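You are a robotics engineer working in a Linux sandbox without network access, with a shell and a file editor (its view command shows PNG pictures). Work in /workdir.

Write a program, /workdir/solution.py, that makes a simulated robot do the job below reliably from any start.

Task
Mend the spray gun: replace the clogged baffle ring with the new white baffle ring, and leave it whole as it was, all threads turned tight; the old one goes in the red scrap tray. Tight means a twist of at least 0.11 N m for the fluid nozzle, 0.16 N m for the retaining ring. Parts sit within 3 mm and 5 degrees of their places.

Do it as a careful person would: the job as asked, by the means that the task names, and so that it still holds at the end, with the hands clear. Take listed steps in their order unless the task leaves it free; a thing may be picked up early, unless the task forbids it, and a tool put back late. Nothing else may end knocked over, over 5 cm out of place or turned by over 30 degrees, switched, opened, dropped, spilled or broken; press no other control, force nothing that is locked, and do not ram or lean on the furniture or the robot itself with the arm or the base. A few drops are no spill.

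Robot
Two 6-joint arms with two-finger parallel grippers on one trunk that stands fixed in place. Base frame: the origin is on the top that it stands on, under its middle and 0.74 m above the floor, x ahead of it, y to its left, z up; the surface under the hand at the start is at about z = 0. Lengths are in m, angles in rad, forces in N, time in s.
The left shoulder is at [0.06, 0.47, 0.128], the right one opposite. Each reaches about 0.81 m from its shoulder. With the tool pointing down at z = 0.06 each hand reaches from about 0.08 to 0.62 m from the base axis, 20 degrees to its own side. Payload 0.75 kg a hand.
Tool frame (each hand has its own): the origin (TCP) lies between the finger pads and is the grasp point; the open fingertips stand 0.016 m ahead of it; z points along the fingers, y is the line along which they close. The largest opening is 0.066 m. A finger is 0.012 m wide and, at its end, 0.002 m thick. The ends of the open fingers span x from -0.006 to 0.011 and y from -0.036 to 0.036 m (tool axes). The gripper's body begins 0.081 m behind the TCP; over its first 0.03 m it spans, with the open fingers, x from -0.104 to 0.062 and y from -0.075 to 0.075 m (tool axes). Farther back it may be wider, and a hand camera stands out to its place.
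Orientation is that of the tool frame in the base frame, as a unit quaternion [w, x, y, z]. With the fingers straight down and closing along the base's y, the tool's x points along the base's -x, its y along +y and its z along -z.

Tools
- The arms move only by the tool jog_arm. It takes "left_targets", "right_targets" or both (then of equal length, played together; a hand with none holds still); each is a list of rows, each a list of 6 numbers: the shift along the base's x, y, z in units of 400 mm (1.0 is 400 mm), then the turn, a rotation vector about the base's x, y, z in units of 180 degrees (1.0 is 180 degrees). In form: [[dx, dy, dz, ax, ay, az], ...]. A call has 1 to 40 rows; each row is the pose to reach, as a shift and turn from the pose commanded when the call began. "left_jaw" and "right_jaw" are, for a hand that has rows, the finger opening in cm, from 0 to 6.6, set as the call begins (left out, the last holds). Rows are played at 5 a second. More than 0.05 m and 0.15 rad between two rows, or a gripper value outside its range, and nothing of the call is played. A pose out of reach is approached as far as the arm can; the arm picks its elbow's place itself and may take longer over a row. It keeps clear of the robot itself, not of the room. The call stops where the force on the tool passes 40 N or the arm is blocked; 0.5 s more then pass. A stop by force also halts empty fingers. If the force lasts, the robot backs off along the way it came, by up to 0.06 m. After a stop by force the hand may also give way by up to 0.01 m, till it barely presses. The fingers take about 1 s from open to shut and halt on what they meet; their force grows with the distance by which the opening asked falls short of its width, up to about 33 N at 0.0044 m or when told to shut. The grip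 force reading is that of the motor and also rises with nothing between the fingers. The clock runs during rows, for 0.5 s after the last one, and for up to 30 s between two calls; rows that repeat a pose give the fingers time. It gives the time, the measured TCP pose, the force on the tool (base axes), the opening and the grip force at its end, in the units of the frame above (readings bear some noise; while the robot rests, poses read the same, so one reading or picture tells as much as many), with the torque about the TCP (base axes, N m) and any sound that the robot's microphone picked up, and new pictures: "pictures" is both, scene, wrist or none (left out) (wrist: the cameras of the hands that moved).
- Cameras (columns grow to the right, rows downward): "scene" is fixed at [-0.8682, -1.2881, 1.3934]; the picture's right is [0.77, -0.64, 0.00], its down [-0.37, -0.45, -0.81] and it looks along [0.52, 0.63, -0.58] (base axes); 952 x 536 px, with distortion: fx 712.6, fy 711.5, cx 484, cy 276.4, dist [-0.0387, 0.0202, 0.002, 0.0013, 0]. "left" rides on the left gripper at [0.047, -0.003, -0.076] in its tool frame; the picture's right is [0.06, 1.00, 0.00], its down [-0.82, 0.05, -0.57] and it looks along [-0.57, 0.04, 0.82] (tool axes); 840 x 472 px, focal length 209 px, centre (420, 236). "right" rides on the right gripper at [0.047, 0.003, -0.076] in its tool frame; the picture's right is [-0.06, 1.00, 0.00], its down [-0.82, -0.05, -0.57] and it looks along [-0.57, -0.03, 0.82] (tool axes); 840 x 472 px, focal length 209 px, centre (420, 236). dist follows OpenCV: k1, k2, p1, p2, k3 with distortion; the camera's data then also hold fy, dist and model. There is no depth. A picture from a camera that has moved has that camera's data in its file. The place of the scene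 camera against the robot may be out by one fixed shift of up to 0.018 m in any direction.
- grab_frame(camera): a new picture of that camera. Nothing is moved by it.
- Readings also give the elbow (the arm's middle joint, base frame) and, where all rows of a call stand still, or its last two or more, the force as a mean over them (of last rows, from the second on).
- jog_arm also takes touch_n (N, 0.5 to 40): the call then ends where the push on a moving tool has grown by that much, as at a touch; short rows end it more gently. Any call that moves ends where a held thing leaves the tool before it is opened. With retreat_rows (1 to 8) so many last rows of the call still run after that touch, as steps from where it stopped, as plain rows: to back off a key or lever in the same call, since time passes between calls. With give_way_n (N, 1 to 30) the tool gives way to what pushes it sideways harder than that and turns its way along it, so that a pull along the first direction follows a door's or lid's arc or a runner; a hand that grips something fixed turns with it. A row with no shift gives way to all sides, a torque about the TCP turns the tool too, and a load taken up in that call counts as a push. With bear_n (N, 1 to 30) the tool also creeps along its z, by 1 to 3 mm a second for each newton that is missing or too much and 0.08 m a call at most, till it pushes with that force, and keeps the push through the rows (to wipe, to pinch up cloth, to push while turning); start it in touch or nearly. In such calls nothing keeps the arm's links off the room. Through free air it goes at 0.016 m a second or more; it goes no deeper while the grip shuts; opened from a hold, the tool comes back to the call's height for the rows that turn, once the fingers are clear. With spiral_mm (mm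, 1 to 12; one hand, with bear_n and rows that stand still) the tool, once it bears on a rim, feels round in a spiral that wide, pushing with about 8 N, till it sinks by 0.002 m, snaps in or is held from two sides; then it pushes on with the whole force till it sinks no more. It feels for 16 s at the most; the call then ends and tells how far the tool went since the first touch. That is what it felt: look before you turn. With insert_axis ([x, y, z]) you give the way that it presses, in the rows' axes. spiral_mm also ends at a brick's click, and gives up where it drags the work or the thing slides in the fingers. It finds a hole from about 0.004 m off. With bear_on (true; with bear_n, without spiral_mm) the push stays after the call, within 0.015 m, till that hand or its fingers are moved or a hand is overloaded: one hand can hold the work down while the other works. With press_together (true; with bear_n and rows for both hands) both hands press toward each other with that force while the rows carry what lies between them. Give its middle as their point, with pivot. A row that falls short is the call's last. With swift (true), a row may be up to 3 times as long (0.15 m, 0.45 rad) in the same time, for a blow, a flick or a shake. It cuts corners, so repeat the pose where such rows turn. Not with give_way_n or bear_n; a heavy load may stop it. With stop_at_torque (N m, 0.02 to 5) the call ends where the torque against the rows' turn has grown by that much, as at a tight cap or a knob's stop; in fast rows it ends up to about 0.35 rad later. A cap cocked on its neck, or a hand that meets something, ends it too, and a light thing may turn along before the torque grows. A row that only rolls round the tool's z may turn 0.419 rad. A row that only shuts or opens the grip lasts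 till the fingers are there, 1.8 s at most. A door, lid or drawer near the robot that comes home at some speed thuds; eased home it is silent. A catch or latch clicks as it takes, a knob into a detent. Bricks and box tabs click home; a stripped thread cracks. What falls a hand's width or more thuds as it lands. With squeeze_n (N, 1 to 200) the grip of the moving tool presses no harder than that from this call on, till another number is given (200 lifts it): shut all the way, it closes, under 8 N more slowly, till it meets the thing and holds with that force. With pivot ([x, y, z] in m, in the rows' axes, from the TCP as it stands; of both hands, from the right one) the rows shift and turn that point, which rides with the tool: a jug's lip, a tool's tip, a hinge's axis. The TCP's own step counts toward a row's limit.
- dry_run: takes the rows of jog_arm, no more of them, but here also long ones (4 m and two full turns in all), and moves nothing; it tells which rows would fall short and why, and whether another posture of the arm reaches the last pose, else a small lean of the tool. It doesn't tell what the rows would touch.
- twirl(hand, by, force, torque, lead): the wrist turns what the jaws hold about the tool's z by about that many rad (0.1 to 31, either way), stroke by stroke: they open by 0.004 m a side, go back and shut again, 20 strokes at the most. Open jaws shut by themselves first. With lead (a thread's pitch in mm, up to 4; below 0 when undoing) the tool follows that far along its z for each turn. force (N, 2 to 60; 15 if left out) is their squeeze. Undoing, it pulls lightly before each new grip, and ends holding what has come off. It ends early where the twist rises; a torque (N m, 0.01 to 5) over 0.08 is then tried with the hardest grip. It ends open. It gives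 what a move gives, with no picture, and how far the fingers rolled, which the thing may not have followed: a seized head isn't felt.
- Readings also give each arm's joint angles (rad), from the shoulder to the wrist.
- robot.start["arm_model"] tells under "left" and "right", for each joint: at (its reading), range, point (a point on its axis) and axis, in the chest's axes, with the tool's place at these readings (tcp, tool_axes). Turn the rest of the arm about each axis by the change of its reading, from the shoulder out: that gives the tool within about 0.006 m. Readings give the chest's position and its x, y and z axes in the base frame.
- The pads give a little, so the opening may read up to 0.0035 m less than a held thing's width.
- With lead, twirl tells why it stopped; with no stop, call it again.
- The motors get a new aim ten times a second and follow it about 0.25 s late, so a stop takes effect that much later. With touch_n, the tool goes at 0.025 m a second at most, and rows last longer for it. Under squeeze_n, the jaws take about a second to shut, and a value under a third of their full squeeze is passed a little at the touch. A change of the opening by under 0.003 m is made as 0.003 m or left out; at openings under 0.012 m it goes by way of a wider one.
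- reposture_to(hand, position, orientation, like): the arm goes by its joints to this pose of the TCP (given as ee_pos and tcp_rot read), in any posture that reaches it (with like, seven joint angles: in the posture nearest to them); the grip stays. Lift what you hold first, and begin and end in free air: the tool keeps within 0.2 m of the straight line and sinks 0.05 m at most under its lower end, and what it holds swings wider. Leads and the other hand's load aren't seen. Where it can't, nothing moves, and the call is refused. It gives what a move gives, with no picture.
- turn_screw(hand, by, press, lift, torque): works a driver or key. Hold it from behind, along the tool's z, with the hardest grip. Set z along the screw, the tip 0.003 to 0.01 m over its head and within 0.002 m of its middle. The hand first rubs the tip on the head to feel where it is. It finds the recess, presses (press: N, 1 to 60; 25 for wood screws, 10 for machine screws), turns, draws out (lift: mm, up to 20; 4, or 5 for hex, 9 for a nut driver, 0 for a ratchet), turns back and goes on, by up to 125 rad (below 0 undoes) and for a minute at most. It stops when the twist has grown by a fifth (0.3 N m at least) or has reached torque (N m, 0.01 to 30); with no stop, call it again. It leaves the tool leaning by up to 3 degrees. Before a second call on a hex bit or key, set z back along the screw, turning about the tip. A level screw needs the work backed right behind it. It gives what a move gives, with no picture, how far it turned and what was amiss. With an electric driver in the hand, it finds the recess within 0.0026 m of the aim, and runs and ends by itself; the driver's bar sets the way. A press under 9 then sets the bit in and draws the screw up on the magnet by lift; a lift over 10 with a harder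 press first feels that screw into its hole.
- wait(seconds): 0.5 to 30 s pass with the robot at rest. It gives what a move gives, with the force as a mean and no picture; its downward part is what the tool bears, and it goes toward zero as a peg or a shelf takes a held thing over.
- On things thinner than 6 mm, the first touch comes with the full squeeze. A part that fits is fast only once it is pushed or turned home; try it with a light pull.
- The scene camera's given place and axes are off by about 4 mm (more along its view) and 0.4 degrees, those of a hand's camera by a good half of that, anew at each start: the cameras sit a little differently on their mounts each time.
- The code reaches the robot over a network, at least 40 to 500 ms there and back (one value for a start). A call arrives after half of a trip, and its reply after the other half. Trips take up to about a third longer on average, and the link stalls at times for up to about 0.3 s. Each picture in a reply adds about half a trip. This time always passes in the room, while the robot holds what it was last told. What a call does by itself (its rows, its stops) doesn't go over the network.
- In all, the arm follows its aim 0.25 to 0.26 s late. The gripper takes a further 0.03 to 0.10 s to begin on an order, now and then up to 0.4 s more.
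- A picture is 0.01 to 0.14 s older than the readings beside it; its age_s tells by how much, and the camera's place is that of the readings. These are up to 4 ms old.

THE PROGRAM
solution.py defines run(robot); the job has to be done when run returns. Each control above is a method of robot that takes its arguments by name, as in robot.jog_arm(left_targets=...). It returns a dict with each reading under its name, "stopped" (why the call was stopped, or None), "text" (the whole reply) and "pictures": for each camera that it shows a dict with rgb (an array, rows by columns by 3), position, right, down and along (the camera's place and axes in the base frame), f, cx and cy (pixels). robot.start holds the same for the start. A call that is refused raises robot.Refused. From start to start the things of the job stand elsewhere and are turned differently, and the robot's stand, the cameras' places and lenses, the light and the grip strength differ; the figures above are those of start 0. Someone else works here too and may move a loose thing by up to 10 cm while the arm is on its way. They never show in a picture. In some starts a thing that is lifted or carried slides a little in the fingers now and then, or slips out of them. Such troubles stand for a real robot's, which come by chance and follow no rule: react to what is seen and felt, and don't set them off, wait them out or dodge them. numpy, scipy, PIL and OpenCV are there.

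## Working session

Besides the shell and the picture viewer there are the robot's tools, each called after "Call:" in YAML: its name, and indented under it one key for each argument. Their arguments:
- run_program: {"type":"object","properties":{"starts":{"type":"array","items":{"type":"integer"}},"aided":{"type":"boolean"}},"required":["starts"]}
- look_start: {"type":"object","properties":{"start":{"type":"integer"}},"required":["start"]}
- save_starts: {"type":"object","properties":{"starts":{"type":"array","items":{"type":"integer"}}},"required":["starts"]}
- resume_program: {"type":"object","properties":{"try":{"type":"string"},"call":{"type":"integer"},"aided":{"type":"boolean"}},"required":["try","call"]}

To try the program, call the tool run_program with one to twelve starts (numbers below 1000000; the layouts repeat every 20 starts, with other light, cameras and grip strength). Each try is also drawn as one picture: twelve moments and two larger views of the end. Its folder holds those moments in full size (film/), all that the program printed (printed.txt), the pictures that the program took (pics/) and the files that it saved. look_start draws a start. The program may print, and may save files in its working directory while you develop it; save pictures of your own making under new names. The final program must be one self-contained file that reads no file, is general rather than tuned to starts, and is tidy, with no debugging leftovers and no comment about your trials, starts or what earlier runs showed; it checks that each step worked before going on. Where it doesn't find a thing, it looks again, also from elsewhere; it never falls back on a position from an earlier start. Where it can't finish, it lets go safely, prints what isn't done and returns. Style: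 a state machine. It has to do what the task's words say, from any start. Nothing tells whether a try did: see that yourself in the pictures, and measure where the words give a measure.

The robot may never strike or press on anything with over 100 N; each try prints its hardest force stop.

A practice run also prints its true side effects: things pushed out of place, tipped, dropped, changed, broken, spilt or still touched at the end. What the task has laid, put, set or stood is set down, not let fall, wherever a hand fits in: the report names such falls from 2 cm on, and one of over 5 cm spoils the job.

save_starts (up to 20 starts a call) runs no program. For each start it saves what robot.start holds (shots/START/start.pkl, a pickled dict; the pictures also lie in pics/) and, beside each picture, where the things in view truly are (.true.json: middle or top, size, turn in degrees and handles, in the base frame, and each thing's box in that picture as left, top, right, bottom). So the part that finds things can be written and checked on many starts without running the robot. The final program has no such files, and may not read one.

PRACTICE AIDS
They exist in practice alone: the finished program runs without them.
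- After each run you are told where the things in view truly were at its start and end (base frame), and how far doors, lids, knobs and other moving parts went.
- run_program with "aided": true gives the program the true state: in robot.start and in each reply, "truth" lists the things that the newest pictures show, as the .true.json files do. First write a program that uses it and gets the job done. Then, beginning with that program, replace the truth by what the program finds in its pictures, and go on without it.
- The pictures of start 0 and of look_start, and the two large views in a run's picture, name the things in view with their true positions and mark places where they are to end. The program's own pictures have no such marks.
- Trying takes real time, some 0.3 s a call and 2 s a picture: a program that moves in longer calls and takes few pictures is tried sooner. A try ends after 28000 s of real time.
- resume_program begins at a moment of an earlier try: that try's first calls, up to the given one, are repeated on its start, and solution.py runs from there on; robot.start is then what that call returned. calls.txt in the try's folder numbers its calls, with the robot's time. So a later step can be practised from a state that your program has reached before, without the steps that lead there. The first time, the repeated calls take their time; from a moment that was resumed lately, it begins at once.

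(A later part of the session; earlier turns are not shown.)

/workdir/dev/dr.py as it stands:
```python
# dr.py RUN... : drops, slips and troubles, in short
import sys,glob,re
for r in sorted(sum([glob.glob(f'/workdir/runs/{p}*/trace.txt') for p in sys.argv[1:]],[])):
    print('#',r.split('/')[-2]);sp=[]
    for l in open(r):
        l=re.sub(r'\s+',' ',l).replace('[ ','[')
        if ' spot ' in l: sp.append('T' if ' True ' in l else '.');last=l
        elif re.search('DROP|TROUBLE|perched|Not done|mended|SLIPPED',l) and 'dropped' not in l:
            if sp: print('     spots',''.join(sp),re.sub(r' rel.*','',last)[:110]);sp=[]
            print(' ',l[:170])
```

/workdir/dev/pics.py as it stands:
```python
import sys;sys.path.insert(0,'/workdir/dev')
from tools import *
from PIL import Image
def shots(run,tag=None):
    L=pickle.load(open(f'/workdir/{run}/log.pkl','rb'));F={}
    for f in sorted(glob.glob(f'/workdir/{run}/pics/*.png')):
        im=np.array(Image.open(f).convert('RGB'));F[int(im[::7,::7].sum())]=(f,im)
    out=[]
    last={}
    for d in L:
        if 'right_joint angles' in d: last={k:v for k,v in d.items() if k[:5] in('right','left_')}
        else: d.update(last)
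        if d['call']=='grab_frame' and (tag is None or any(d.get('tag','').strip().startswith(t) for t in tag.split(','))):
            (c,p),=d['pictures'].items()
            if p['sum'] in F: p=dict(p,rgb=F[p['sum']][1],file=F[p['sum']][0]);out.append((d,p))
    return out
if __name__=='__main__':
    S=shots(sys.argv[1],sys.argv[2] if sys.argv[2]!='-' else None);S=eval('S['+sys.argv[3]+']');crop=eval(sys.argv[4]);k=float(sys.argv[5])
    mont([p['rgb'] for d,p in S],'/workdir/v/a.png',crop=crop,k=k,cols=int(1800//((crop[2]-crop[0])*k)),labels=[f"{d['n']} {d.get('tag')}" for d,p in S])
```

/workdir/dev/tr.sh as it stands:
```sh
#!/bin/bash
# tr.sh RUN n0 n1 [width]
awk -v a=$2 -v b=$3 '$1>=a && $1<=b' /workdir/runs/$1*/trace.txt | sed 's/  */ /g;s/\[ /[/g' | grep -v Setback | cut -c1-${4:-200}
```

```bash
cd /workdir; cat src/40_arm.py src/45_eye.py; cat dev/h2.py; cat dev/off.py
```

```text
# --------------------------------------------------------------------- arm

class Trouble(Exception):
    """A step did not work."""


class Arm:
    """One arm, moved in joint space so that each joint's friction and sag can be allowed for."""

    JOINTS = [0, 1, 3, 4, 5, 6]
    STICTION = np.array([3.5, 6.5, 8, 3.5, 4.5, 4]) * 1e-3     # how far the aim leads a moving joint
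    BURDEN = np.array([0, 0.36, 0, 0, 0, 0])                    # and how much farther for each radian of sag
    SCATTER = np.array([2, 4, 4, 2, 2.5, 2]) * 1e-3            # how well a joint that moves can be placed
    TOLERANCE = np.array([0.6 * DEG, 0.6 * DEG, 1.0 * DEG, 0.4 * MM, 0.4 * MM, 1.5 * MM])
    WRIST_STIFFNESS = 9.5                                       # N m per rad
    FRICTION_N = 14                                             # an upward force over this is a true touch
    SUBSETS = [np.array(s) for s in itertools.product([False, True], repeat=6)]

    def __init__(self, robot, side):
        self.robot, self.side = robot, side
        model, chest = robot.start['arm_model'][side], np.array(robot.start['chest position'])
        self.rest, self.limits, points, axes = (np.array(model[key], float)[self.JOINTS]
                                                for key in ('at', 'range', 'point', 'axis'))
        self.signs = np.where([1, 0, 0, 1, 0, 1], np.sign(axes[0, 2]), 1)       # the left arm is a mirror image
        self.rest, self.points, self.axes = self.rest * self.signs, points + chest, unit(axes) * self.signs[:, None]
        self.shoulder = self.points[1]
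        self.rest_pose = Pose(Rotation.from_matrix(np.array(model['tool_axes']).T).as_matrix(), model['tcp'] + chest)
        self.error = np.zeros(6)                                # from the pose that is read to the true one
        self.sag = np.array([0, -16, -9, 0, 0, 0]) * 1e-3
        self.adrift = True                                      # whether the commanded pose is in doubt
        self.take(robot.start)
        self.command, self.aim = Pose(downward(0), self.read.t), self.joints + self.sag

    def take(self, reply):
        self.posture = list(reply[self.side + '_joint angles'])
        self.joints = np.array(self.posture)[self.JOINTS] * self.signs
        self.gap = reply[self.side + '_finger_gap']
        self.torque = np.array(reply[self.side + '_wrist_torque'])
        self.leaning = reply[self.side + '_wrist_force'][2] > self.FRICTION_N
        self.read = self.forward(self.joints)[0]

    @property
    def pose(self):
        return self.read.nudged(self.error)

    def forward(self, joints):
        pose, axes, points = Pose(), [], []
        for angle, point, axis in zip(joints - self.rest, self.points, self.axes):
            axes.append(pose.R @ axis)
            points.append(pose(point))
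            turn = rot(axis * angle)
            pose = pose @ Pose(turn, point - turn @ point)
        pose = pose @ self.rest_pose
        return pose, np.c_[axes, np.cross(axes, pose.t - np.array(points))].T

    def solve(self, pose, joints):
        """The joint readings at a true pose, next to the given ones; None where it is out of reach."""
        goal = Pose(rot(-self.error[:3]) @ pose.R, pose.t - self.error[3:])
        for _ in range(25):
            there, jacobian = self.forward(joints)
            miss = goal.twist_from(there)
            if np.linalg.norm(miss) < 1e-5:
                joints = wrap(joints)
                inside = (joints > self.limits[:, 0] + 0.05) & (joints < self.limits[:, 1] - 0.05)
                return joints if inside.all() and 0.4 < joints[2] < 2.76 else None
            step = np.linalg.solve(jacobian.T @ jacobian + 1e-6 * np.eye(6), jacobian.T @ miss)
            joints = joints + step / max(1, abs(step).max() / 0.3)
        return None

    def reach(self, pose):
        """The joint readings at a true pose, in the elbow-up posture."""
        x, y, _ = pose.t - self.shoulder
        azimuth = np.arctan2(y, x)
        return self.solve(pose, np.array([azimuth, 0.2, 1.2, 0, 1.7, wrap(azimuth - pose.yaw)]))

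    def elbow(self, joints):
        turned = rot(self.axes[0] * (joints[0] - self.rest[0])) @ rot(self.axes[1] * (joints[1] - self.rest[1]))
        return self.shoulder + turned @ (self.points[2] - self.shoulder)

    def anchor(self, pose):
        """Go to a pose in free air by an absolute order, so that the commanded pose is known."""
        x, y, z, w = Rotation.from_matrix(pose.R).as_quat()
        self.take(self.robot.reposture_to(hand=self.side, position=pose.t.tolist(), orientation=[w, x, y, z],
                                          like=self.posture))
        aim = self.solve(pose.nudged(self.error), self.joints)
        self.command, self.aim, self.adrift = pose, self.joints if aim is None else aim, False

    def play(self, aims, jaw=None, **options):
        """Send joint aims as rows, with more between them where a step is too long."""
        if jaw is not None:
            options[self.side + '_jaw'] = round(float(jaw) * 100, 2)
        steps = [(self.aim, self.command)]
        for aim in aims:
            last, twist = steps[-1][0], self.forward(aim)[0].twist_from(steps[-1][1])
            count = int(max(np.linalg.norm(twist[:3]) / 0.142, np.linalg.norm(twist[3:]) / 0.04)) + 1
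            steps += [(between, self.forward(between)[0]) for between in np.linspace(last, aim, count + 1)[1:]]
        for first in range(1, len(steps), 40):
            twists = [pose.twist_from(self.command) for _, pose in steps[first:first + 40]]
            rows = [np.r_[twist[3:] / 0.4, twist[:3] / np.pi].tolist() for twist in twists]
            reply = self.robot.jog_arm(**{self.side + '_targets': rows}, **options)
            self.take(reply)
            self.aim, self.command = steps[first:first + 40][-1]
            if reply['stopped']:
                self.aim, self.command, self.adrift = self.joints, self.read, True
                raise Trouble(f'the {self.side} arm was stopped: {reply["stopped"]}')
            if np.linalg.norm(self.command.t - self.read.t) > 0.04:
                self.aim, self.command, self.adrift = self.joints, self.read, True
                self.anchor(self.read)
                raise Trouble(f'the {self.side} arm has fallen short')

    def follow(self, path, learn=0.25):
        """Run through joint positions, each joint's aim leading by its friction; end relaxed."""
        path = np.array(path)
        friction = self.STICTION + self.BURDEN * np.clip(-self.sag, 0.005, 0.025)
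        lead = np.clip(np.diff(path, axis=0, prepend=[self.joints]) / 1e-4, -1, 1) * friction
        aims = list(path + self.sag + lead)
        self.play(aims + [aims[-1]] * 2 + [path[-1] + self.sag])
        if not self.leaning:
            self.sag += learn * np.clip(path[-1] - self.joints, -0.015, 0.015)

    def glide(self, target, pace=25 * MM):
        """Take the tool along a straight line, while the wrist's joints turn evenly to where they end."""
        end, path = self.reach(target), []
        if end is None:
            raise Trouble(f'the {self.side} arm cannot reach {target.t.round(3)}')
        way = self.forward(end)[0].t - self.read.t
        count = int(max(np.linalg.norm(way) / pace, abs(end - self.joints).max() / 0.09)) + 1
        for share in np.arange(1, count + 1) / count:
            joints = self.joints + share * (end - self.joints)
            for _ in range(5):
                there, jacobian = self.forward(joints)
                joints[:3] += np.linalg.lstsq(jacobian[3:, :3], self.read.t + share * way - there.t, rcond=0.02)[0]
            path.append(joints)
        self.follow(path)

    def miss(self, target):
        """How many tolerances the tool is from a pose."""
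        return np.linalg.norm(target.twist_from(self.pose) / self.TOLERANCE)

    def trim(self, target, learn=0.25):
        """Make a small move with just those joints that promise the closest result."""
        jacobian = self.forward(self.joints)[1] / self.TOLERANCE[:, None]
        wanted = target.twist_from(self.pose) / self.TOLERANCE
        options = []
        for subset in self.SUBSETS:
            step = np.zeros(6)
            step[subset] = np.linalg.lstsq(jacobian[:, subset], wanted, rcond=None)[0]
            cost = ((wanted - jacobian @ step) ** 2).sum() + ((jacobian * self.SCATTER * subset) ** 2).sum()
            options.append((cost, step))
        step = min(options, key=lambda option: option[0])[1]
        count = 2 + int(np.linalg.norm(wanted[3:] * self.TOLERANCE[3:]) / (3 * MM))
        if step.any():
            self.follow([self.joints + step * (k + 1) / count for k in range(count)], learn)
        return step.any()

    def settle(self, target, within=1.2, tries=6):
        """Trim until the tool is within so many tolerances of a pose, or just over what it comes down on."""
        if np.linalg.norm(target.t - self.pose.t) > 12 * MM or self.miss(target) > 40:
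            self.glide(target)
        for _ in range(tries):
            if self.leaning:
                target = Pose(target.R, [*target.t[:2], self.pose.t[2] + 2 * MM])
            if self.miss(target) < within or not self.trim(target):
                break

    def stir(self, target, radius):
        """Spiral out from a pose, and back to it the other way round."""
        shares = np.linspace(0.15, 1, 13)
        offsets = radius * np.sqrt(shares) * np.exp(3.5j * np.pi * shares)
        path = [self.solve(target.shifted([offset.real, offset.imag, 0]), self.joints)
                for offset in [*offsets, *offsets[-2::-1], 0]]
        if all(joints is not None for joints in path):
            self.follow(path, learn=0)

    def roll(self, angle, press=0.0):
        """Turn the wrist alone (positive is clockwise from above), aiming `press` lower."""
        down = np.linalg.solve(self.forward(self.joints)[1], [0, 0, 0, 0, 0, -press])
        count = int(abs(angle) / 0.14) + 1
        aims = [self.aim + down + np.eye(6)[5] * angle * (k + 1) / count for k in range(count)]
        self.play(aims)

    def effort(self):
        """The wrist's clockwise twist, friction included: by its motor, and by how far it trails its aim."""
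        return (self.torque[2] + self.WRIST_STIFFNESS * (self.aim[5] - self.joints[5] - 0.004)) / 2

    def jaws(self, gap, squeeze=None):
        """Open to a gap, or shut with a force, holding still."""
        options = {'squeeze_n': squeeze} if squeeze else {}
        self.play([self.aim] * 6, jaw=gap, **options)


class Hand(Arm):
    """An arm with its camera. The arm's readings are off by an amount that depends on its posture,
    so the hand keeps its corrections station by station."""

    GIVE = [0, 1.5 * DEG, 2 * DEG, 1.5 * MM, 0.4 * MM, 1.2 * MM]       # how a part may settle between the pads

    def __init__(self, robot, side):
        super().__init__(robot, side)
        self.mount, self.mounts = MOUNTS[side], []
        self.station, self.corrections = None, {}
        self.bearing = self.error                               # the error at the last thorough look
        self.part = self.held = None                            # what it holds, and its body in the tool frame
        self.slid = False

    @property
    def camera(self):
        return self.pose @ self.mount

    def switch(self, station):
        self.corrections[self.station] = self.error, self.sag.copy()
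        self.station = station
        self.error, self.sag = self.corrections.get(station, (self.error, self.sag))

    def view(self):
        """A new picture, with the fingers and what they hold measured and covered."""
        view = View(self.robot.grab_frame(camera=self.side)['pictures'][self.side])
        view.cover_fingers(self.mount, self.gap)
        if self.held:
            self.measure_held(view)
            view.cover(self.mount, self.held)
        return view

    def calibrate(self):
        """Find how the camera sits on its mount from the outline of the open fingers. Light and background
        can mislead, so this tells of success only once two pictures agree."""
        view = self.view()
        view.covered[:] = 0
        fingers = Body([Finger(1, self.gap), Finger(-1, self.gap)], Pose())
        mount = view.fit(MOUNTS[self.side], Pose(), slack(0.15, 0.15, 2, 3), [fingers], COARSE)
        if fingers.seen(0.6, 20):
            self.mounts.append((fingers.support / fingers.edges, mount))
            share, self.mount = max(self.mounts, key=lambda entry: entry[0])
            return share > 0.85 and sum(np.linalg.norm(other.t - self.mount.t) < MM for _, other in self.mounts) > 1
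        return False

    def hold(self, part, pose):
        """Note that the fingers have shut on a part that lay at a pose."""
        inside = part.squared(self.pose.inv() @ pose)
        self.part, self.held, self.slid = part, Body(part.body(pose).solids, inside, self.GIVE), False
        self.held.prior = inside

    def measure_held(self, view):
        """Follow the held part as it settles between the pads; where it fits badly, see if it has slid."""
        def sought(solids, pose, reach, prior=None):
            reach = np.array([0, 0, 0, reach[0], 0, reach[1]]) * MM
            twist, score = view.search(self.mount, [Body(solids, pose)], reach, slack(1, 1, 0.7, 1))
            body = Body(solids, pose.nudged(twist), self.GIVE)
            body.prior = prior or body.pose
            return score, body

        def fitted(body):
            view.fit(Pose(), self.mount, slack(), [body], FINE)
            return body

        pose, shape, middle = self.held.pose, self.part.shape, Pose(t=self.held.pose(self.part.middle))
        body = fitted(sought(self.held.solids, pose, (2, 1), self.held.prior)[1])
        if not body.seen(0.7, 15):
            stayed = fitted(sought(shape, body.pose, (2, 2))[1])
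            swung = [middle @ Pose(rot([0, angle * DEG, 0])) @ middle.inv() @ pose for angle in range(-42, 43, 6)]
            moved = fitted(max((sought(shape, other, (12, 12)) for other in swung), key=lambda guess: guess[0])[1])
            if moved.seen(0.65, 20) and moved.support / moved.edges > stayed.support / (stayed.edges + 1) + 0.33:
                body, self.slid = moved, True
        if body.seen(0.4, 12):
            self.held = body

    def locate(self, view, station, known=None, sure=False):
        """Look for a station all over a picture. Gives its pose or None, and corrects the tool's tilt and height.
        `sure` tells that the pose at which it was known before is beyond doubt."""
        self.error = self.error * [1, 1, 0, 0, 0, 1]
        guesses, fits = [], []
        for patch in view.blobs(self.camera, station.colour, station.mark[2], 150)[:4]:
            centre = np.median(patch, axis=0)
            on_bench = 0.03 < centre[0] < 0.47 and abs(centre[1]) < 0.55
            if on_bench and (not known or np.linalg.norm(centre - known.t) < 0.22):
                for yaw in np.arange(0, station.period, 10 * DEG):
                    body = Body(station.solids, Pose.upright(*centre - rot(UP * yaw) @ station.mark, yaw))
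                    twist, score = view.search(self.camera, [body], slack(xy=48), slack(xy=6), span=4.5)
                    guesses.append((score, body.pose.nudged(twist)))
        guesses = [pose for _, pose in sorted(guesses, key=lambda guess: -guess[0])[:6]]
        play = slack(3, 0, 0, 6)
        for pose in guesses + ([known] if known else []):
            body = Body(station.solids, pose, slack(0, 10, 40))
            body.pose = pose.nudged(view.search(self.camera, [body], slack(0, 6, 16), slack(0, 2, 2), span=2)[0])
            tool = view.fit(self.pose, self.mount, play, [body], MEDIUM if pose is known else COARSE[2:])
            if body.seen(0.38, 25):
                surprise = ((tool.twist_from(self.pose) / (play + 1e-3)) ** 2).sum()
                crowned = view.search(tool @ self.mount, [Body(station.crown, body.pose)], slack(xy=12), slack(xy=1))[1]
                as_before = sure and abs(wrap(body.pose.yaw - known.yaw, station.period)) < 20 * DEG
                merit = 60 * max(0, crowned) + 20 * as_before + 5 * (pose is known) - 2 * surprise
                fits.append((body.support - 0.4 * body.edges + merit, body.pose, tool))
        if not fits:
            return None
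        _, pose, tool = max(fits, key=lambda fit: fit[0])
        self.error = self.bearing = tool.twist_from(self.read)
        return pose


# ---- dev harness
import pickle as _pickle, io as _io, sys as _sys, traceback as _tb, time as _time
np.set_printoptions(precision=1,suppress=True,linewidth=220)
U=np.r_[[DEG]*3,[MM]*3]
class Recorder:
    def __init__(s, robot, n0=0):
        s._r = robot; s.Refused = robot.Refused; s.start = robot.start; s.log = []; s.n = n0; s.truth={}; s.pic=None
        s._keep('start', {}, robot.start)
    def _keep(s, name, kw, rep):
        d = {k: v for k, v in rep.items() if k not in('pictures','text')}
        d['pictures'] = {c: {k: v for k, v in p.items() if k != 'rgb'} for c, p in (rep.get('pictures') or {}).items()}
        for c, p in (rep.get('pictures') or {}).items():
            d['pictures'][c]['sum'] = int(np.asarray(p['rgb'])[::7, ::7].sum()); s.pic=d
        d['call'] = name; d['args'] = kw; d['n'] = s.n
        for t in rep.get('truth') or []:
            if 'centre' in t:
                old=s.truth.get(t['name']);t['n']=s.n
                if old and JOB and 'tilt' in t:
                    part=next((p for p in JOB.places if _TN.get(p.name,p.name)==t['name']),None);w=JOB.places.get(part);t['w']=id(w)
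                    if not isinstance(w,Hand) and old.get('w',id(w))==id(w) and (np.linalg.norm(np.subtract(old['centre'],t['centre']))>.005 or abs(t['tilt']-old['tilt'])>12): note('MOVED',t['name'],np.subtract(t['centre'],old['centre'])*1000,'tilt',t['tilt'])
                    if isinstance(w,Hand) and w.held and name=='grab_frame' and np.linalg.norm((w.pose@w.held.pose)([0,0,part.height/2])-t['centre'])>.03: note('SLIPPED',t['name'],t['centre'],'tilt',t['tilt'])
                s.truth[t['name']]=t
        if rep.get('sound') and 'none' not in str(rep['sound']).lower(): note('SOUND',rep['sound'])
        s.log.append(d)
    def __getattr__(s, name):
        f = getattr(s._r, name)
        def g(**kw):
            rep = f(**kw); s.n += 1; s._keep(name, kw, rep); return rep
        return g
REC=JOB=None;TRACE=[];NOTES=[]
def trace(*a): TRACE.append(f'{REC.n if REC else 0:4d} '+' '.join(map(str,a)))
def note(*a): trace(*a);NOTES.append(TRACE[-1])
def _consts():
    c={k:v for k,v in globals().items() if isinstance(v,(Part,Station,type)) and getattr(v,'__module__',None)==Pose.__module__}
    c.update({k+'.%d'%round(t/DEG):s for k,v in list(c.items()) if isinstance(v,Part) for t,s in v.postures.items() if t})
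    c.update({k+'.s':v.solids for k,v in list(c.items()) if isinstance(v,(Part,Station))});c['REC']=REC;return c
def dump(o):
    ids={id(v):k for k,v in _consts().items()};f=_io.BytesIO();p=_pickle.Pickler(f);p.persistent_id=lambda x:ids.get(id(x));p.dump(o);return f.getvalue()
def undump(b):
    u=_pickle.Unpickler(_io.BytesIO(b));u.persistent_load=_consts().__getitem__;o=u.load()
    for h in o[0].hands:
        if not hasattr(h,'signs'):
            s=np.sign(h.axes[0,2]);h.signs=S=np.array([s,1,1,s,1,s]);h.rest=h.rest*S;h.axes=h.axes*S[:,None];h.joints=h.joints*S;h.aim=h.aim*S;h.sag=h.sag*S
            h.corrections={k:(e,g*S) for k,(e,g) in h.corrections.items()}
        h.take(REC.start) if hasattr(REC,'start') and 'right_joint angles' in REC.start else 0
        for k,v in dict(slid=False,part=None,mounts=[]).items(): h.__dict__.setdefault(k,v)
    o[0].__dict__.setdefault('leads',collections.defaultdict(list));o[0].__dict__.setdefault('leaflet',np.zeros((0,2)));o[0].__dict__.setdefault('sure',{GUN,BOARD})
    return o
_TN={'air cap':'brass air cap'}
def _name(b): 
    return next((k for k,v in globals().items() if isinstance(v,(Part,Station)) and (v.solids is b.solids or any(s is b.solids for s in getattr(v,'postures',{}).values()))),'NECK' if b.solids in (NECK,POST) else None)
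def _truth(part):
    t=REC.truth.get(_TN.get(part.name,part.name))
    return f" true {np.array(t['centre'][:2])*1000} z{t['foot_top_z'][0]*1000:.0f} y{t['yaw']:.0f} t{t['tilt']}" if t and t['n']==REC.n else ''
_fit=View.fit
def _fit2(self,tool,mount,ts,bodies,reaches,start=None):
    out=_fit(self,tool,mount,ts,bodies,reaches,start);Workshop.last=[(_name(b),b.pose.R,b.pose.t,b.support,b.edges) for b in bodies if _name(b)];return out
View.fit=_fit2
def _record(job,hand,tag,extra=''):
    held=next((p for p,w in job.places.items() if w is hand),None);st=hand.station;B=job.bodies
    d=REC.pic;W=hand.pose;M=hand.mount
    cn={id(v):k for k,v in _consts().items()}
    d.update(shape=bool(hand.held and hand.held.solids is held.shape),tag=tag,state=job.dev_state,fit=(W.R,W.t,M.R,M.t),gap=hand.gap,bodies=[(cn[id(k)],b.pose.R,b.pose.t) for k,b in B.items() if k is st or job.places.get(k) is st],held=hand.held and (cn[id(held)],hand.held.pose.R,hand.held.pose.t))
    s=f'{hand.side[0]} {tag} {extra}'
    if st in B:
        rel=B[st].pose.inv()@W;s+=f' rel{rel.t/MM} h{W.yaw/DEG:.0f} '+' '.join(f'{n[:3]}{a:.0f}/{b:.0f}' for n,_,_,a,b in Workshop.last if b)
        if hand.held:
            p=rel@hand.held.pose;s+=f' | held{p.t/MM} tl{p.R[:2,2]/DEG} in{hand.held.pose.t/MM} {hand.held.support:.0f}/{hand.held.edges:.0f}'+(f' y{wrap(p.yaw,np.pi)/DEG:.1f}' if held is CAP else '')+_truth(held)
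    trace(s)
_look=Workshop.look
def _look2(self,hand,focus=None,reaches=MEDIUM):
    ok='FAIL'
    try: ok=bool(_look(self,hand,focus,reaches));return ok
    finally:
        _record(self,hand,'look%d'%reaches[0],ok if focus or ok=='FAIL' else '')
        if focus:
            REC.pic['focus']=_name(self.bodies[focus])
            p=self.bodies[hand.station].pose.inv()@self.bodies[focus].pose;TRACE[-1]+=f' | {focus.name.split()[-1]}{p.t/MM}'+(f' y{wrap(p.yaw,focus.period)/DEG:.1f}' if focus.period else '')+_truth(focus)
Workshop.look=_look2
_sight=Workshop.sight
def _sight2(self,hand,station):
    if station is BENCH: return _sight(self,hand,station)
    ok=_sight(self,hand,station);b=self.bodies.get(station);Workshop.last=[]
    _record(self,hand,'sight',f'{station.name} {ok} {b and b.pose.t[:2]/MM} {b and round(b.pose.yaw/DEG)} err{hand.error/U}');return ok
Workshop.sight=_sight2
_spot=Workshop.spot
def _spot2(self,hand,part,near=False):
    ok=_spot(self,hand,part,near);P=self.bodies[part].pose;_record(self,hand,'spot',f'{part.name} {ok} {self.middle(part)/MM} t{P.tilt/DEG:.0f} a{np.arctan2(P.R[1,2],P.R[0,2])/DEG:.0f}'+_truth(part));return ok
Workshop.spot=_spot2
_grip=Job.grip
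def _grip2(self,hand,part,sq):
    try: _grip(self,hand,part,sq)
    finally: trace('grip',part.name,'%.1f'%(hand.gap/MM))
Job.grip=_grip2
_stir=Arm.stir
def _stir2(self,t,r): trace('stir',r/MM);_stir(self,t,r)
Arm.stir=_stir2
_eff=Arm.effort
def _eff2(self):
    e=_eff(self)
    if ' eff' not in TRACE[-1]: trace('eff')
    TRACE[-1]+=' %.0f'%(e*100);return e
Arm.effort=_eff2
_perched=Workshop.perched
def _perched2(self,hand,part,share):
    t0=_time.process_time();ok=_perched(self,hand,part,share);b=self.bodies[part];P=b.pose
    note('perched',part.name,ok,f'{P([0,0,part.height/2])/MM} t{P.tilt/DEG:.0f} a{np.arctan2(P.R[1,2],P.R[0,2])/DEG:.0f}',_truth(part),'%.0fs'%(_time.process_time()-t0));return ok
Workshop.perched=_perched2
class Halt(BaseException): pass
def run(robot):
    global REC,JOB,print
    st=globals().get('STATE');marks={}
    REC=Recorder(robot,st[0] if st else 0)
    if st:
        job,state=undump(st[1])
        for h in job.hands: h.bearing=h.error;h.adrift=False
    else: job,state=Job(REC),'find the things'
    JOB=job;troubles=[];t0=_time.process_time();_print=print;print=lambda *a:(trace if a[0].startswith('Setback') else note)(*a)
    def wrapped(state,step):
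        def f(job,*a):
            job.dev_state=state;marks[REC.n]=dump((job,state));trace('==',state)
            if state==globals().get('STOP'): raise Halt
            try: globals().get('HOOK',lambda *a:0)(job,state);step(job,*a)
            except Exception as e:
                note('TROUBLE',state,':',str(e).replace('the right arm was stopped: stopped in','')[:75] if isinstance(e,(Trouble,robot.Refused)) else _tb.format_exc()[-500:]);troubles.append(e)
                if len(troubles)>globals().get('TROUBLES',0): raise Halt
                raise
        return f
    for k,v in STATES.items(): STATES[k]=(wrapped(k,v[0]),*v[1:])
    try: work(job,state)
    except Halt: pass
    except Exception: note(_tb.format_exc()[-900:])
    finally:
        _pickle.dump(REC.log,open('log.pkl','wb'));_pickle.dump(marks,open('marks.pkl','wb'));open('trace.txt','w').write('\n'.join(TRACE)+'\n')
        _print('\n'.join(x[:130] if 'File' not in x else x for x in (NOTES[-2:] if globals().get('DROP') else NOTES[:3]+NOTES[3:][-3:])));_print('END',job.dev_state,REC.n,'cpu %.0f'%(_time.process_time()-t0))
_follow=Arm.follow
def _follow2(self,path,learn=0.25):
    q0=self.joints.copy();s0=self.sag.copy();_follow(self,path,learn)
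    REC.log[-1]['follow']=dict(q0=q0,q=self.joints.copy(),path=np.array(path),sag=s0,learn=learn,state=JOB.dev_state,station=self.station and self.station.name,side=self.side,held=bool(self.held))
Arm.follow=_follow2
# deliberate drops, to exercise the recovery
DROPS={};_follow3=Arm.follow;_hold=Hand.hold
def _hold2(self,part,pose):
    _hold(self,part,pose);p=globals().get('DROP',0);self.drop=None
    if 'rng' not in DROPS: DROPS['rng']=np.random.default_rng(int(abs(JOB.bodies[GUN].pose.t[0])*1e9))
    if p and JOB.dev_state not in DROPS:
        DROPS[JOB.dev_state]=1;r=DROPS['rng']
        if r.random()<p: self.drop=r.uniform(.025,.09) if self.station is GUN and r.random()<.5 else r.uniform(.08,.42 if self.station is BOARD else .25)
Hand.hold=_hold2
def _follow4(self,path,learn=0.25):
    if self.held and getattr(self,'drop',None):
        P=np.array([self.read.t]+[self.forward(q)[0].t for q in path]);s=np.cumsum(np.linalg.norm(np.diff(P,axis=0),axis=1))
        if s[-1]>self.drop:
            i=int(np.searchsorted(s,self.drop));self.drop=None
            if i>1: _follow3(self,path[:i-1],learn)
            self.play([q+self.sag for q in path[max(i-1,0):i+2]],jaw=self.part.width+8*MM);self.jaws(0)
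            note('DROP',self.part.name,self.pose.t/MM);self.aim,self.command,self.adrift=self.joints,self.read,True
            raise Trouble('dropped')
        self.drop-=s[-1]
    _follow3(self,path,learn)
Arm.follow=_follow4
# offline replay helpers: job,h,view=at(RUN,n)
import sys;sys.path.insert(0,'/workdir/dev')
from pics import *
G=globals()
for f in sorted(glob.glob('/workdir/src/[1-6]*'))+['/workdir/dev/h2.py']: exec(open(f).read(),G)
class Fake:
    n=0;truth={};pic={}
    def grab_frame(s,camera): return {'pictures':{camera:s.p}}
REC=Fake();_S={}
def at(run,n,job=None):
    r=glob.glob(f'/workdir/runs/{run}*')[0][9:]
    if r not in _S: _S[r]=({d['n']:(d,p) for d,p in shots(r)},pickle.load(open(f'/workdir/{r}/marks.pkl','rb')))
    S,marks=_S[r];d,p=S[n]
    if job is None: job,_=undump(marks[max(k for k in marks if k<=n)])
    job.dev_state='x';h=getattr(job,list(d['pictures'])[0]);h.robot=REC;h.take(d);REC.p=p;REC.pic={}
    h.error=h.bearing=Pose(*d['fit'][:2]).twist_from(h.read);h.mount=Pose(*d['fit'][2:]);h.held=None;h.station=BENCH
    for nm,R,t in d['bodies']:
        k=eval(nm)
        if isinstance(k,Part): job.bodies[k]=k.body(Pose(R,t));job.places[k]=h.station
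        else: job.bodies[k].pose=Pose(R,t);h.station=k
    return job,h,h.view()
```

```bash
cd /workdir; python3 dev/dr.py 053_start2028 | cut -c1-200 | head -50; dev/tr.sh 053_start2028 185 255 190; cat dev/ov2.py
```

```text
# 053_start2028
   115 DROP retaining ring [235.2 -222.6 242.2] 
     spots TTTT  197 r spot retaining ring True [255.6 -348.1 31.4] t90 a-137 true [259. -357.] z7 y141 t90
   212 TROUBLE take off the ring : the retaining ring is not where it was 
     spots TT  233 r spot retaining ring True [257.1 -349.6 31.4] t90 a-136 true [259. -357.] z7 y141 t90
   251 TROUBLE take off the ring : the retaining ring is not where it was 
     spots TTTTTT..  298 r spot retaining ring False [257.5 -348.6 31.4] t90 a-132 true [259. -357.] z7 y141 t90
   312 perched retaining ring False [221.8 -61.1 169.9] t68 a68 true [259. -357.] z7 y141 t90 14s 
     spots .....................  422 l spot retaining ring False [257.5 -348.6 31.4] t90 a-132 true [259. -357.] z7 y141 t90
   437 perched retaining ring False [215.9 -60.4 171.3] t115 a90 true [259. -357.] z7 y141 t90 14s 
   437 TROUBLE take off the ring : the retaining ring is nowhere to be seen 
     spots TT  455 r spot retaining ring True [255.8 -352.3 31.4] t90 a44 true [259. -357.] z7 y141 t90
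   464 TROUBLE take off the ring : the retaining ring is not where it was 
     spots TT  483 r spot retaining ring True [257. -349.4 31.4] t90 a-135 true [259. -357.] z7 y141 t90
   497 TROUBLE take off the ring : the retaining ring is not where it was 
     spots TTTTTT..  544 r spot retaining ring False [257.3 -349. 31.4] t90 a-133 true [259. -357.] z7 y141 t90
   558 perched retaining ring False [211.6 -61.5 166.2] t90 a-170 true [259. -357.] z7 y141 t90 14s 
     spots .....................  668 l spot retaining ring False [257.3 -349. 31.4] t90 a-133 true [259. -357.] z7 y141 t90
   683 perched retaining ring False [219.8 -58. 173.4] t50 a90 true [259. -357.] z7 y141 t90 14s 
   683 TROUBLE take off the ring : the retaining ring is nowhere to be seen 
     spots TT  701 r spot retaining ring True [258.2 -349. 31.4] t90 a-137 true [259. -357.] z7 y141 t90
   713 TROUBLE take off the ring : the retaining ring is not where it was 
     spots TT  732 r spot retaining ring True [257. -349.2 31.4] t90 a-135 true [259. -357.] z7 y141 t90
   745 TROUBLE take off the ring : the retaining ring is not where it was 
   751 Not done: take off the ring, take off the cap, unscrew the nozzle, take off the nozzle, scrap the old baffle, fit the new baffle, align the new baffle, fit the nozzl
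 192 r spot retaining ring True [260.2 -348.8 31.4] t90 a-137 true [259. -357.] z7 y141 t90 rel[264.1 -345.7 99.3] h0 RIN15/96
 197 r spot retaining ring True [255.6 -348.1 31.4] t90 a-137 true [259. -357.] z7 y141 t90 rel[260.2 -351.4 103.4] h90 RIN16/86
 200 r sight parts board True [242.1 -274.1] -80 err[-3.6 -0. -0.1 0. 0. -0.7] rel[76. -2.3 196.8] h42 
 203 r look16 rel[73.6 1.6 94.4] h45 BOA58/59
 205 r look16 True rel[75.4 2.2 97.1] h44 BOA57/57 RIN38/86 | ring[70.6 9.6 31.4] true [259. -357.] z7 y141 t90
 208 r look8 True rel[73. 1.3 59.2] h48 BOA45/50 RIN37/89 | ring[70.6 9.7 31.4] true [259. -357.] z7 y141 t90
 211 r look8 False rel[75.7 3.7 47.7] h47 BOA36/42 RIN33/90 | ring[70.6 9.7 31.4] true [259. -357.] z7 y141 t90
 212 r look16 False rel[75.8 4.1 48. ] h47 BOA33/42 RIN33/90 | ring[70.6 9.7 31.4] true [259. -357.] z7 y141 t90
 212 TROUBLE take off the ring : the retaining ring is not where it was
 217 == unscrew the ring
 217 == take off the ring
 221 r sight spray gun True [219.6 -58.7] -111 err[-3.7 -1.7 -0.1 0. 0. -2.4] rel[-19.9 30.1 228.1] h150 
 223 r sight spray gun True [218.8 -62.6] -111 err[-3.6 -1.9 -0. 0. 0. -3.6] rel[-4.2 -2.6 230.9] h150 
 228 r spot retaining ring True [258.3 -350.3 31.4] t90 a-136 true [259. -357.] z7 y141 t90 rel[263.7 -345.9 103.2] h0 RIN4/86
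 233 r spot retaining ring True [257.1 -349.6 31.4] t90 a-136 true [259. -357.] z7 y141 t90 rel[259.2 -348.2 102.5] h90 RIN16/89
 236 r sight parts board True [243.3 -273.2] -80 err[-3.4 -0.5 -0. 0. 0. -0.8] rel[76.8 2.5 199.4] h44 
 239 r look16 rel[75.6 3.3 94.8] h45 BOA60/61
 241 r look16 True rel[76.5 4.9 98.9] h45 BOA57/58 RIN38/86 | ring[70.8 9.3 31.4] true [259. -357.] z7 y141 t90
 243 r look8 True rel[73.5 3.5 58.3] h48 BOA45/50 RIN36/89 | ring[70.6 9. 31.4] true [259. -357.] z7 y141 t90
 250 r look8 False rel[75.4 2.5 50.2] h48 BOA41/48 RIN34/90 | ring[70.6 9. 31.4] true [259. -357.] z7 y141 t90
 251 r look16 False rel[75.5 3.1 50.5] h48 BOA41/48 RIN36/90 | ring[70.6 9. 31.4] true [259. -357.] z7 y141 t90
 251 TROUBLE take off the ring : the retaining ring is not where it was
import sys;sys.path.insert(0,'/workdir/dev')
from pics import *
load('10','20','30')
# ov2.py RUN n0 n1 [crop] [k]
run=glob.glob(f'/workdir/runs/{sys.argv[1]}*')[0][9:];ns=eval(sys.argv[2])
crop=eval(sys.argv[3]) if len(sys.argv)>3 else (200,0,640,280);k=int(sys.argv[4]) if len(sys.argv)>4 else 2
ims=[];lab=[]
for d,p in shots(run):
    if d['n'] not in ns: continue
    v=View(p)
    if 'fit' in d and len(sys.argv)<6:
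        W=Pose(*d['fit'][:2]);M=Pose(*d['fit'][2:]);v.cover_fingers(M,d['gap'])
        B=[eval(n).body(Pose(R,t)) if isinstance(eval(n),Part) else Body(eval(n).solids,Pose(R,t)) for n,R,t in d['bodies']]
        B+=[Body(NECK if len(d['bodies'])==1 else POST,Pose(R,t)) for n,R,t in d['bodies'] if n=='GUN']
        if d['held']: B.append(Body(eval(d["held"][0]).shape if d.get('shape') else eval(d['held'][0]).solids,W@Pose(*d['held'][1:])))
        ims.append(draw(v,W@M,B,crop=crop,k=k))
    else: ims.append(draw(v,Pose(),[],crop=crop,k=k))
    lab.append(f"{d['n']} {d.get('tag')}")
mont(ims,'/workdir/v/a.png',cols=max(1,1800//((crop[2]-crop[0])*k)),labels=lab)
```

```bash
cd /workdir; cat src/20_vision.py
```

```text
# ------------------------------------------------------------------ vision

COARSE, MEDIUM, FINE = [16, 12, 10, 8, 6, 4, 3, 2, 2], [8, 6, 4, 3, 2, 2], [3, 3, 2, 2]     # pixels, fit by fit


class View:
    """A hand camera's picture, with maps of how much each pixel looks like each material."""

    TABLE = (-0.05, -0.12)      # log(red / green), log(blue / green) of the bench top

    def __init__(self, picture):
        self.rgb = np.asarray(picture['rgb'])
        self.focal = np.array([picture['f'], picture.get('fy', picture['f'])])
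        self.centre = np.array([picture['cx'], picture['cy']]) - 0.5
        if 'dist' in picture:
            matrix = np.array([[self.focal[0], 0, self.centre[0]], [0, self.focal[1], self.centre[1]], [0, 0, 1]])
            self.rgb = cv2.undistort(self.rgb, matrix, np.asarray(picture['dist'], float))
        self.size = np.array(self.rgb.shape[1::-1])
        image = cv2.GaussianBlur(self.rgb.astype(np.float32), (0, 0), 0.6)
        self.glare = ramp(image[..., 2], 235, 250) * ramp(image[..., 2] - image[..., 0], 10, 30)     # washed-out blue
        red, blue = self.chroma(image)
        bench = ((abs(red - self.TABLE[0]) < 0.075) & (abs(blue - self.TABLE[1]) < 0.1)
                 & (image[..., 1] > 60) & (image[..., 1] < 235))
        if bench.mean() > 0.03:
            cast = [self.TABLE[0] - np.median(red[bench]), 0, self.TABLE[1] - np.median(blue[bench])]
            image *= np.exp(cast).astype(np.float32)
        self.image = image
        self.red, self.blue = self.chroma(image)
        self.maps = {}
        self.covered = np.zeros(self.rgb.shape[:2], np.uint8)

    @staticmethod
    def chroma(image):
        logs = np.log(image + 8)
        return logs[..., 0] - logs[..., 1], logs[..., 2] - logs[..., 1]

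    def material(self, name):
        if name not in self.maps:
            red, blue, light = self.red, self.blue, self.image.max(axis=2)
            self.maps[name] = {
                'vice': lambda: ramp(blue, -0.02, 0.2) * ramp(red, -0.75, -0.45),
                'ring': lambda: np.maximum(ramp(-red, 0.25, 0.5) * ramp(blue, -0.15, 0.05), self.glare),
                'brass': lambda: ramp(-blue, 0.25, 0.6) * ramp(red, -0.25, -0.05) * ramp(-blue - 1.5 * red, -0.1, 0.15),
                'wood': lambda: ramp(red - blue, 0.15, 0.42) * ramp(-red, -0.5, -0.35),
                'red': lambda: ramp(red, 0.15, 0.5) * ramp(blue + 0.5 * red, -0.1, 0.1),
                'paper': lambda: np.maximum(ramp(red, -0.01, 0.03) * ramp(light, 70, 100), ramp(light, 242, 250))
                * ramp(-red, -0.16, -0.12) * ramp(blue, -0.2, -0.15),
                'dark': lambda: ramp(-light, -110, -60),
                'odd': lambda: self.oddness() * ramp(light, 25, 70),
            }[name]().astype(np.float32)
        return self.maps[name]

    def oddness(self):
        """How much each pixel differs in hue from most of those around it."""
        chroma = np.dstack([self.red, self.blue])
        coded = np.uint8(np.clip(chroma[::4, ::4, [0, 1, 1]] * 120 + 128, 0, 255))
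        ground = (cv2.resize(cv2.medianBlur(coded, 23), self.rgb.shape[1::-1])[..., :2] - 128.0) / 120
        return ramp(np.linalg.norm(chroma - ground, axis=2) / (0.06 + 0.5 * np.linalg.norm(ground, axis=2)), 0.3, 0.9)

    def project(self, points):
        """Pixels of points in the camera frame."""
        return points[..., :2] / np.maximum(points[..., 2:], 1e-3) * self.focal + self.centre

    def on_level(self, camera, pixels, z):
        """Where the rays through the pixels meet the height z, and whether they go down to it."""
        pixels = np.atleast_2d(pixels)
        rays = np.c_[(pixels - self.centre) / self.focal, np.ones(len(pixels))] @ camera.R.T
        return camera.t + rays * ((z - camera.t[2]) / np.minimum(rays[:, 2:], -1e-3)), rays[:, 2] < -0.1

    @staticmethod
    def sample(image, pixels):
        pixels = pixels.astype(np.float32)
        return cv2.remap(image, pixels[..., 0], pixels[..., 1], cv2.INTER_LINEAR, borderMode=cv2.BORDER_REPLICATE)

    def change(self, image, pixels, way):
        return self.sample(image, pixels - way) - self.sample(image, pixels + way)

    def cover_fingers(self, mount, gap):
        for side in (-1, 1):
            a, b, c, d = self.project(mount.inv()(Finger(side, gap).corners))
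            far = [[self.centre[0] + side * 2000, a[1] - 25], a + [0, -12]]
            outline = np.array(far + [a, b, c, c + 4 * (d - c), [self.centre[0] + side * 2000, 2000]])
            cv2.fillPoly(self.covered, [outline.astype(np.int32)], 1)
        self.covered = cv2.dilate(self.covered, np.ones((5, 5), np.uint8))

    def paint(self, points, inside=1, edge=7):
        """Mask the edge of the outline of some points in the camera frame; mask its inside, clear it or leave it."""
        if points[:, 2].min() > 0.005:
            outline = cv2.convexHull(self.project(points).round().astype(np.int32))
            if inside is not None:
                cv2.fillConvexPoly(self.covered, outline, inside)
            cv2.polylines(self.covered, [outline], True, 1, edge)

    def cover(self, camera, body):
        """Mask a body, all but a bore that is wide enough to look through."""
        place = camera.inv() @ body.pose
        self.paint(place(np.vstack([solid.hull for solid in body.solids])))
        for solid in body.solids:
            if isinstance(solid, Drum) and 'bore' in solid.rims and solid.radius > 10 * MM:
                self.paint(place(solid.out * solid.radius + UP * solid.top), 0)

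    def find_edges(self, pixels, normals, colour, reach):
        """Along each outward normal: how far off the material ends, and how surely (0 to 1).
        Shiny metal has no colour of its own: any sharp step close by is taken for its edge."""
        steps = np.arange(-reach - 4, reach + 4.01, 0.5)
        lines = pixels[:, None] + steps[:, None] * normals[:, None]
        sideways = (normals[:, ::-1] * [-1, 1])[:, None]
        shade = sum(self.sample(self.image, lines + k * sideways) for k in (-1, 0, 1)) / 3
        inner = np.arange(8, len(steps) - 8)
        if colour == 'metal':
            drop = np.linalg.norm(shade[:, inner - 2] - shade[:, inner + 2], axis=2)
            drop = drop / (drop + 20) * (reach <= 4)
        elif colour == 'hole':
            drop = np.maximum((shade[:, inner + 2] - shade[:, inner - 2]).sum(axis=2), 0)
            drop = drop / (drop + 35) * (reach <= 4)
        else:
            share = sum(self.sample(self.material(colour), lines + k * sideways) for k in (-1, 0, 1)) / 3
            drop = sum(share[:, inner - k] - share[:, inner + k] for k in (2, 3, 4)) / 3
        best = np.argmax(drop - 0.25 * (steps[inner] / reach) ** 2, axis=1)
        rows, window = np.arange(len(pixels)), np.arange(-5, 6)
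        shade = shade[rows[:, None], inner[best][:, None] + window]
        step = shade[:, 1:3].mean(axis=1) - shade[:, -3:-1].mean(axis=1)
        slope = np.einsum('nkc,nc->nk', shade[:, :-2] - shade[:, 2:], unit(step))
        slope = np.maximum(slope - 0.4 * slope.max(axis=1, keepdims=True), 0) + 1e-9
        offsets = steps[inner[best]] + 0.5 * (slope @ window[1:-1]) / slope.sum(axis=1)
        return offsets, ramp(drop[rows, best], 0.2, 0.6) * ramp(np.linalg.norm(step, axis=1), 8, 35)

    def outlines(self, camera, bodies):
        """The outline points in sight, as (body, colour, points, pixels, outward normals)."""
        pieces = []
        for body in bodies:
            eye = body.pose.inv()(camera.t)
            for solid in body.solids:
                if solid.colour:
                    points, tangents, inside = solid.outline(eye)
                    pieces.append((body, solid, body.pose(points), tangents @ body.pose.R.T, body.pose(inside)))
        if not pieces:
            return []
        points, tangents, inside = (np.vstack([piece[k] for piece in pieces]) for k in (2, 3, 4))
        owner = np.repeat(np.arange(len(pieces)), [len(piece[2]) for piece in pieces])
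        to_camera = camera.inv()
        pixels = self.project(to_camera(points))
        normals = unit(self.project(to_camera(points + 1e-4 * tangents)) - pixels)[:, ::-1] * [-1, 1]
        normals *= np.sign(((pixels - self.project(to_camera(inside))) * normals).sum(axis=1))[:, None]
        seen = ((to_camera(points)[:, 2] > 0.02) & (pixels > 4).all(axis=1) & (pixels < self.size - 5).all(axis=1)
                & (abs((unit(points - camera.t) * tangents).sum(axis=1)) < 0.97))
        seen[seen] = self.covered[tuple(np.round(pixels[seen]).astype(int).T[::-1])] == 0
        for body in bodies:
            local = body.pose.inv()
            eye, others = local(camera.t), local(points)
            for solid in body.solids:
                own = np.array([piece[0] is body and piece[1] is solid for piece in pieces])[owner]
                seen &= own | ~solid.hides(eye, others)
        chosen = [seen & (owner == k) for k in range(len(pieces))]
        return [(piece[0], piece[1].colour, points[c], pixels[c], normals[c])
                for piece, c in zip(pieces, chosen) if c.any()]

    def edginess(self, pixels, normals, colour, span):
        """How much the material seems to end at each pixel, across the given normals."""
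        if colour == 'metal':
            across, along = (np.linalg.norm(self.change(self.image, pixels, span * way), axis=-1)
                             for way in (normals, normals[:, ::-1] * [-1, 1]))
            score = (across - along) / (across + along + 10 * span)
        elif colour == 'hole':
            rise = -self.change(self.image, pixels, span * normals).sum(axis=-1)
            score = rise / (abs(rise) + 35 * span)
        else:
            score = self.change(self.material(colour), pixels, (span + 0.5) * normals)
        return score * (self.sample(self.covered, pixels) == 0) * ((pixels > 0) & (pixels < self.size)).all(axis=-1)

    def score(self, camera, bodies, twists, others, span):
        """How well the bodies' outlines lie on the picture's edges after each twist about the first one's origin."""
        origin, turns = bodies[0].pose.t, Rotation.from_rotvec(twists[:, :3]).as_matrix()
        score, count = np.zeros(len(twists)), 10
        for owner, colour, points, _, normals in self.outlines(camera, [*bodies, *others]):
            if owner in bodies:
                moved = (points - origin) @ turns.transpose(0, 2, 1) + origin + twists[:, None, 3:]
                score += self.edginess(self.project(camera.inv()(moved)), normals, colour, span).sum(axis=1)
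                count += len(points)
        return score / count

    def search(self, camera, bodies, reach, step, others=(), span=1.0):
        return search([(self, camera)], bodies, reach, step, others, span)

    def fit(self, tool, mount, tool_slack, bodies, reaches, start=None):
        """Lay the bodies' outlines on the picture's edges by moving the tool and the bodies within
        their slack. Returns the tool's pose; updates each body's pose and support."""
        slacks = np.concatenate([tool_slack] + [body.slack for body in bodies])
        priors = [tool] + [body.prior or body.pose for body in bodies]
        tool = start or tool
        for reach in reaches:
            camera = tool @ mount
            hessian, gradient = np.eye(len(slacks)), np.zeros(len(slacks))
            for body in bodies:
                body.support = body.edges = 0.0
            for body, colour, points, pixels, normals in self.outlines(camera, bodies):
                offsets, trust = self.find_edges(pixels, normals, colour, reach)
                body.support += (trust * (abs(offsets) < 1.2)).sum()
                body.edges += len(offsets)
                depth = camera.inv()(points)[:, 2:]
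                pull = np.c_[normals * self.focal, -((pixels - self.centre) * normals).sum(axis=1)] / depth @ camera.R.T
                jacobian = np.zeros((len(points), len(slacks)))
                jacobian[:, :6] = -np.c_[np.cross(points - tool.t, pull), pull]
                column = 6 * (1 + bodies.index(body))
                jacobian[:, column:column + 6] = np.c_[np.cross(points - body.pose.t, pull), pull]
                jacobian *= slacks
                spread = max(0.5, reach / 3)
                weights = trust / (spread ** 2 + offsets ** 2)
                hessian += jacobian.T @ (jacobian * weights[:, None])
                gradient += jacobian.T @ (weights * offsets)
            poses = [tool] + [body.pose for body in bodies]
            drift = np.concatenate([pose.twist_from(prior) for pose, prior in zip(poses, priors)])
            step = np.linalg.solve(hessian, gradient - drift / np.maximum(slacks, 1e-6) * (slacks > 0)) * slacks
            tool = tool.nudged(step[:6])
            for body, twist in zip(bodies, step[6:].reshape(-1, 6)):
                body.pose = body.pose.nudged(twist)
        return tool

    def island(self, camera, core, shore):
        """How clearly something stands out at some points, while nothing does at others (0 to 1)."""
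        core, shore = (self.sample(self.material('odd'), self.project(camera.inv()(points))[None]).mean()
                       for points in (core, shore))
        return ramp(core, 0.25, 0.55) * ramp(-shore, -0.22, -0.1)

    def blobs(self, camera, colour, z, least=12):
        """The patches of a material, largest first, as points at the height z."""
        mask = ((self.material(colour) > 0.6) & (self.covered == 0)).astype(np.uint8)
        mask = cv2.morphologyEx(mask, cv2.MORPH_OPEN, np.ones((2, 2)))
        count, labels, stats, _ = cv2.connectedComponentsWithStats(mask)
        found = []
        for label in sorted(range(1, count), key=lambda k: -stats[k, cv2.CC_STAT_AREA])[:20]:
            if stats[label, cv2.CC_STAT_AREA] >= least:
                points, below = self.on_level(camera, np.argwhere(labels == label)[:, ::-1], z)
                if below.mean() > 0.5:
                    found.append(points[below])
        return found


def search(shots, bodies, reach, step, others=(), span=1.0):
    """The twist that best lays the bodies on some views, each with its camera's pose, and its score."""
    twists = grid(reach, step)
    score = np.mean([view.score(camera, bodies, twists, others, span) for view, camera in shots], axis=0)
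    score -= 0.02 * ((twists / np.maximum(reach, 1e-9)) ** 2).sum(axis=1)
    return twists[score.argmax()], score.max()
```

```bash
cd /workdir; python3 dev/ov2.py 053_start2028 '[197,205,208,211]' '(220,20,620,330)' 2
```

```text
(no output)
```

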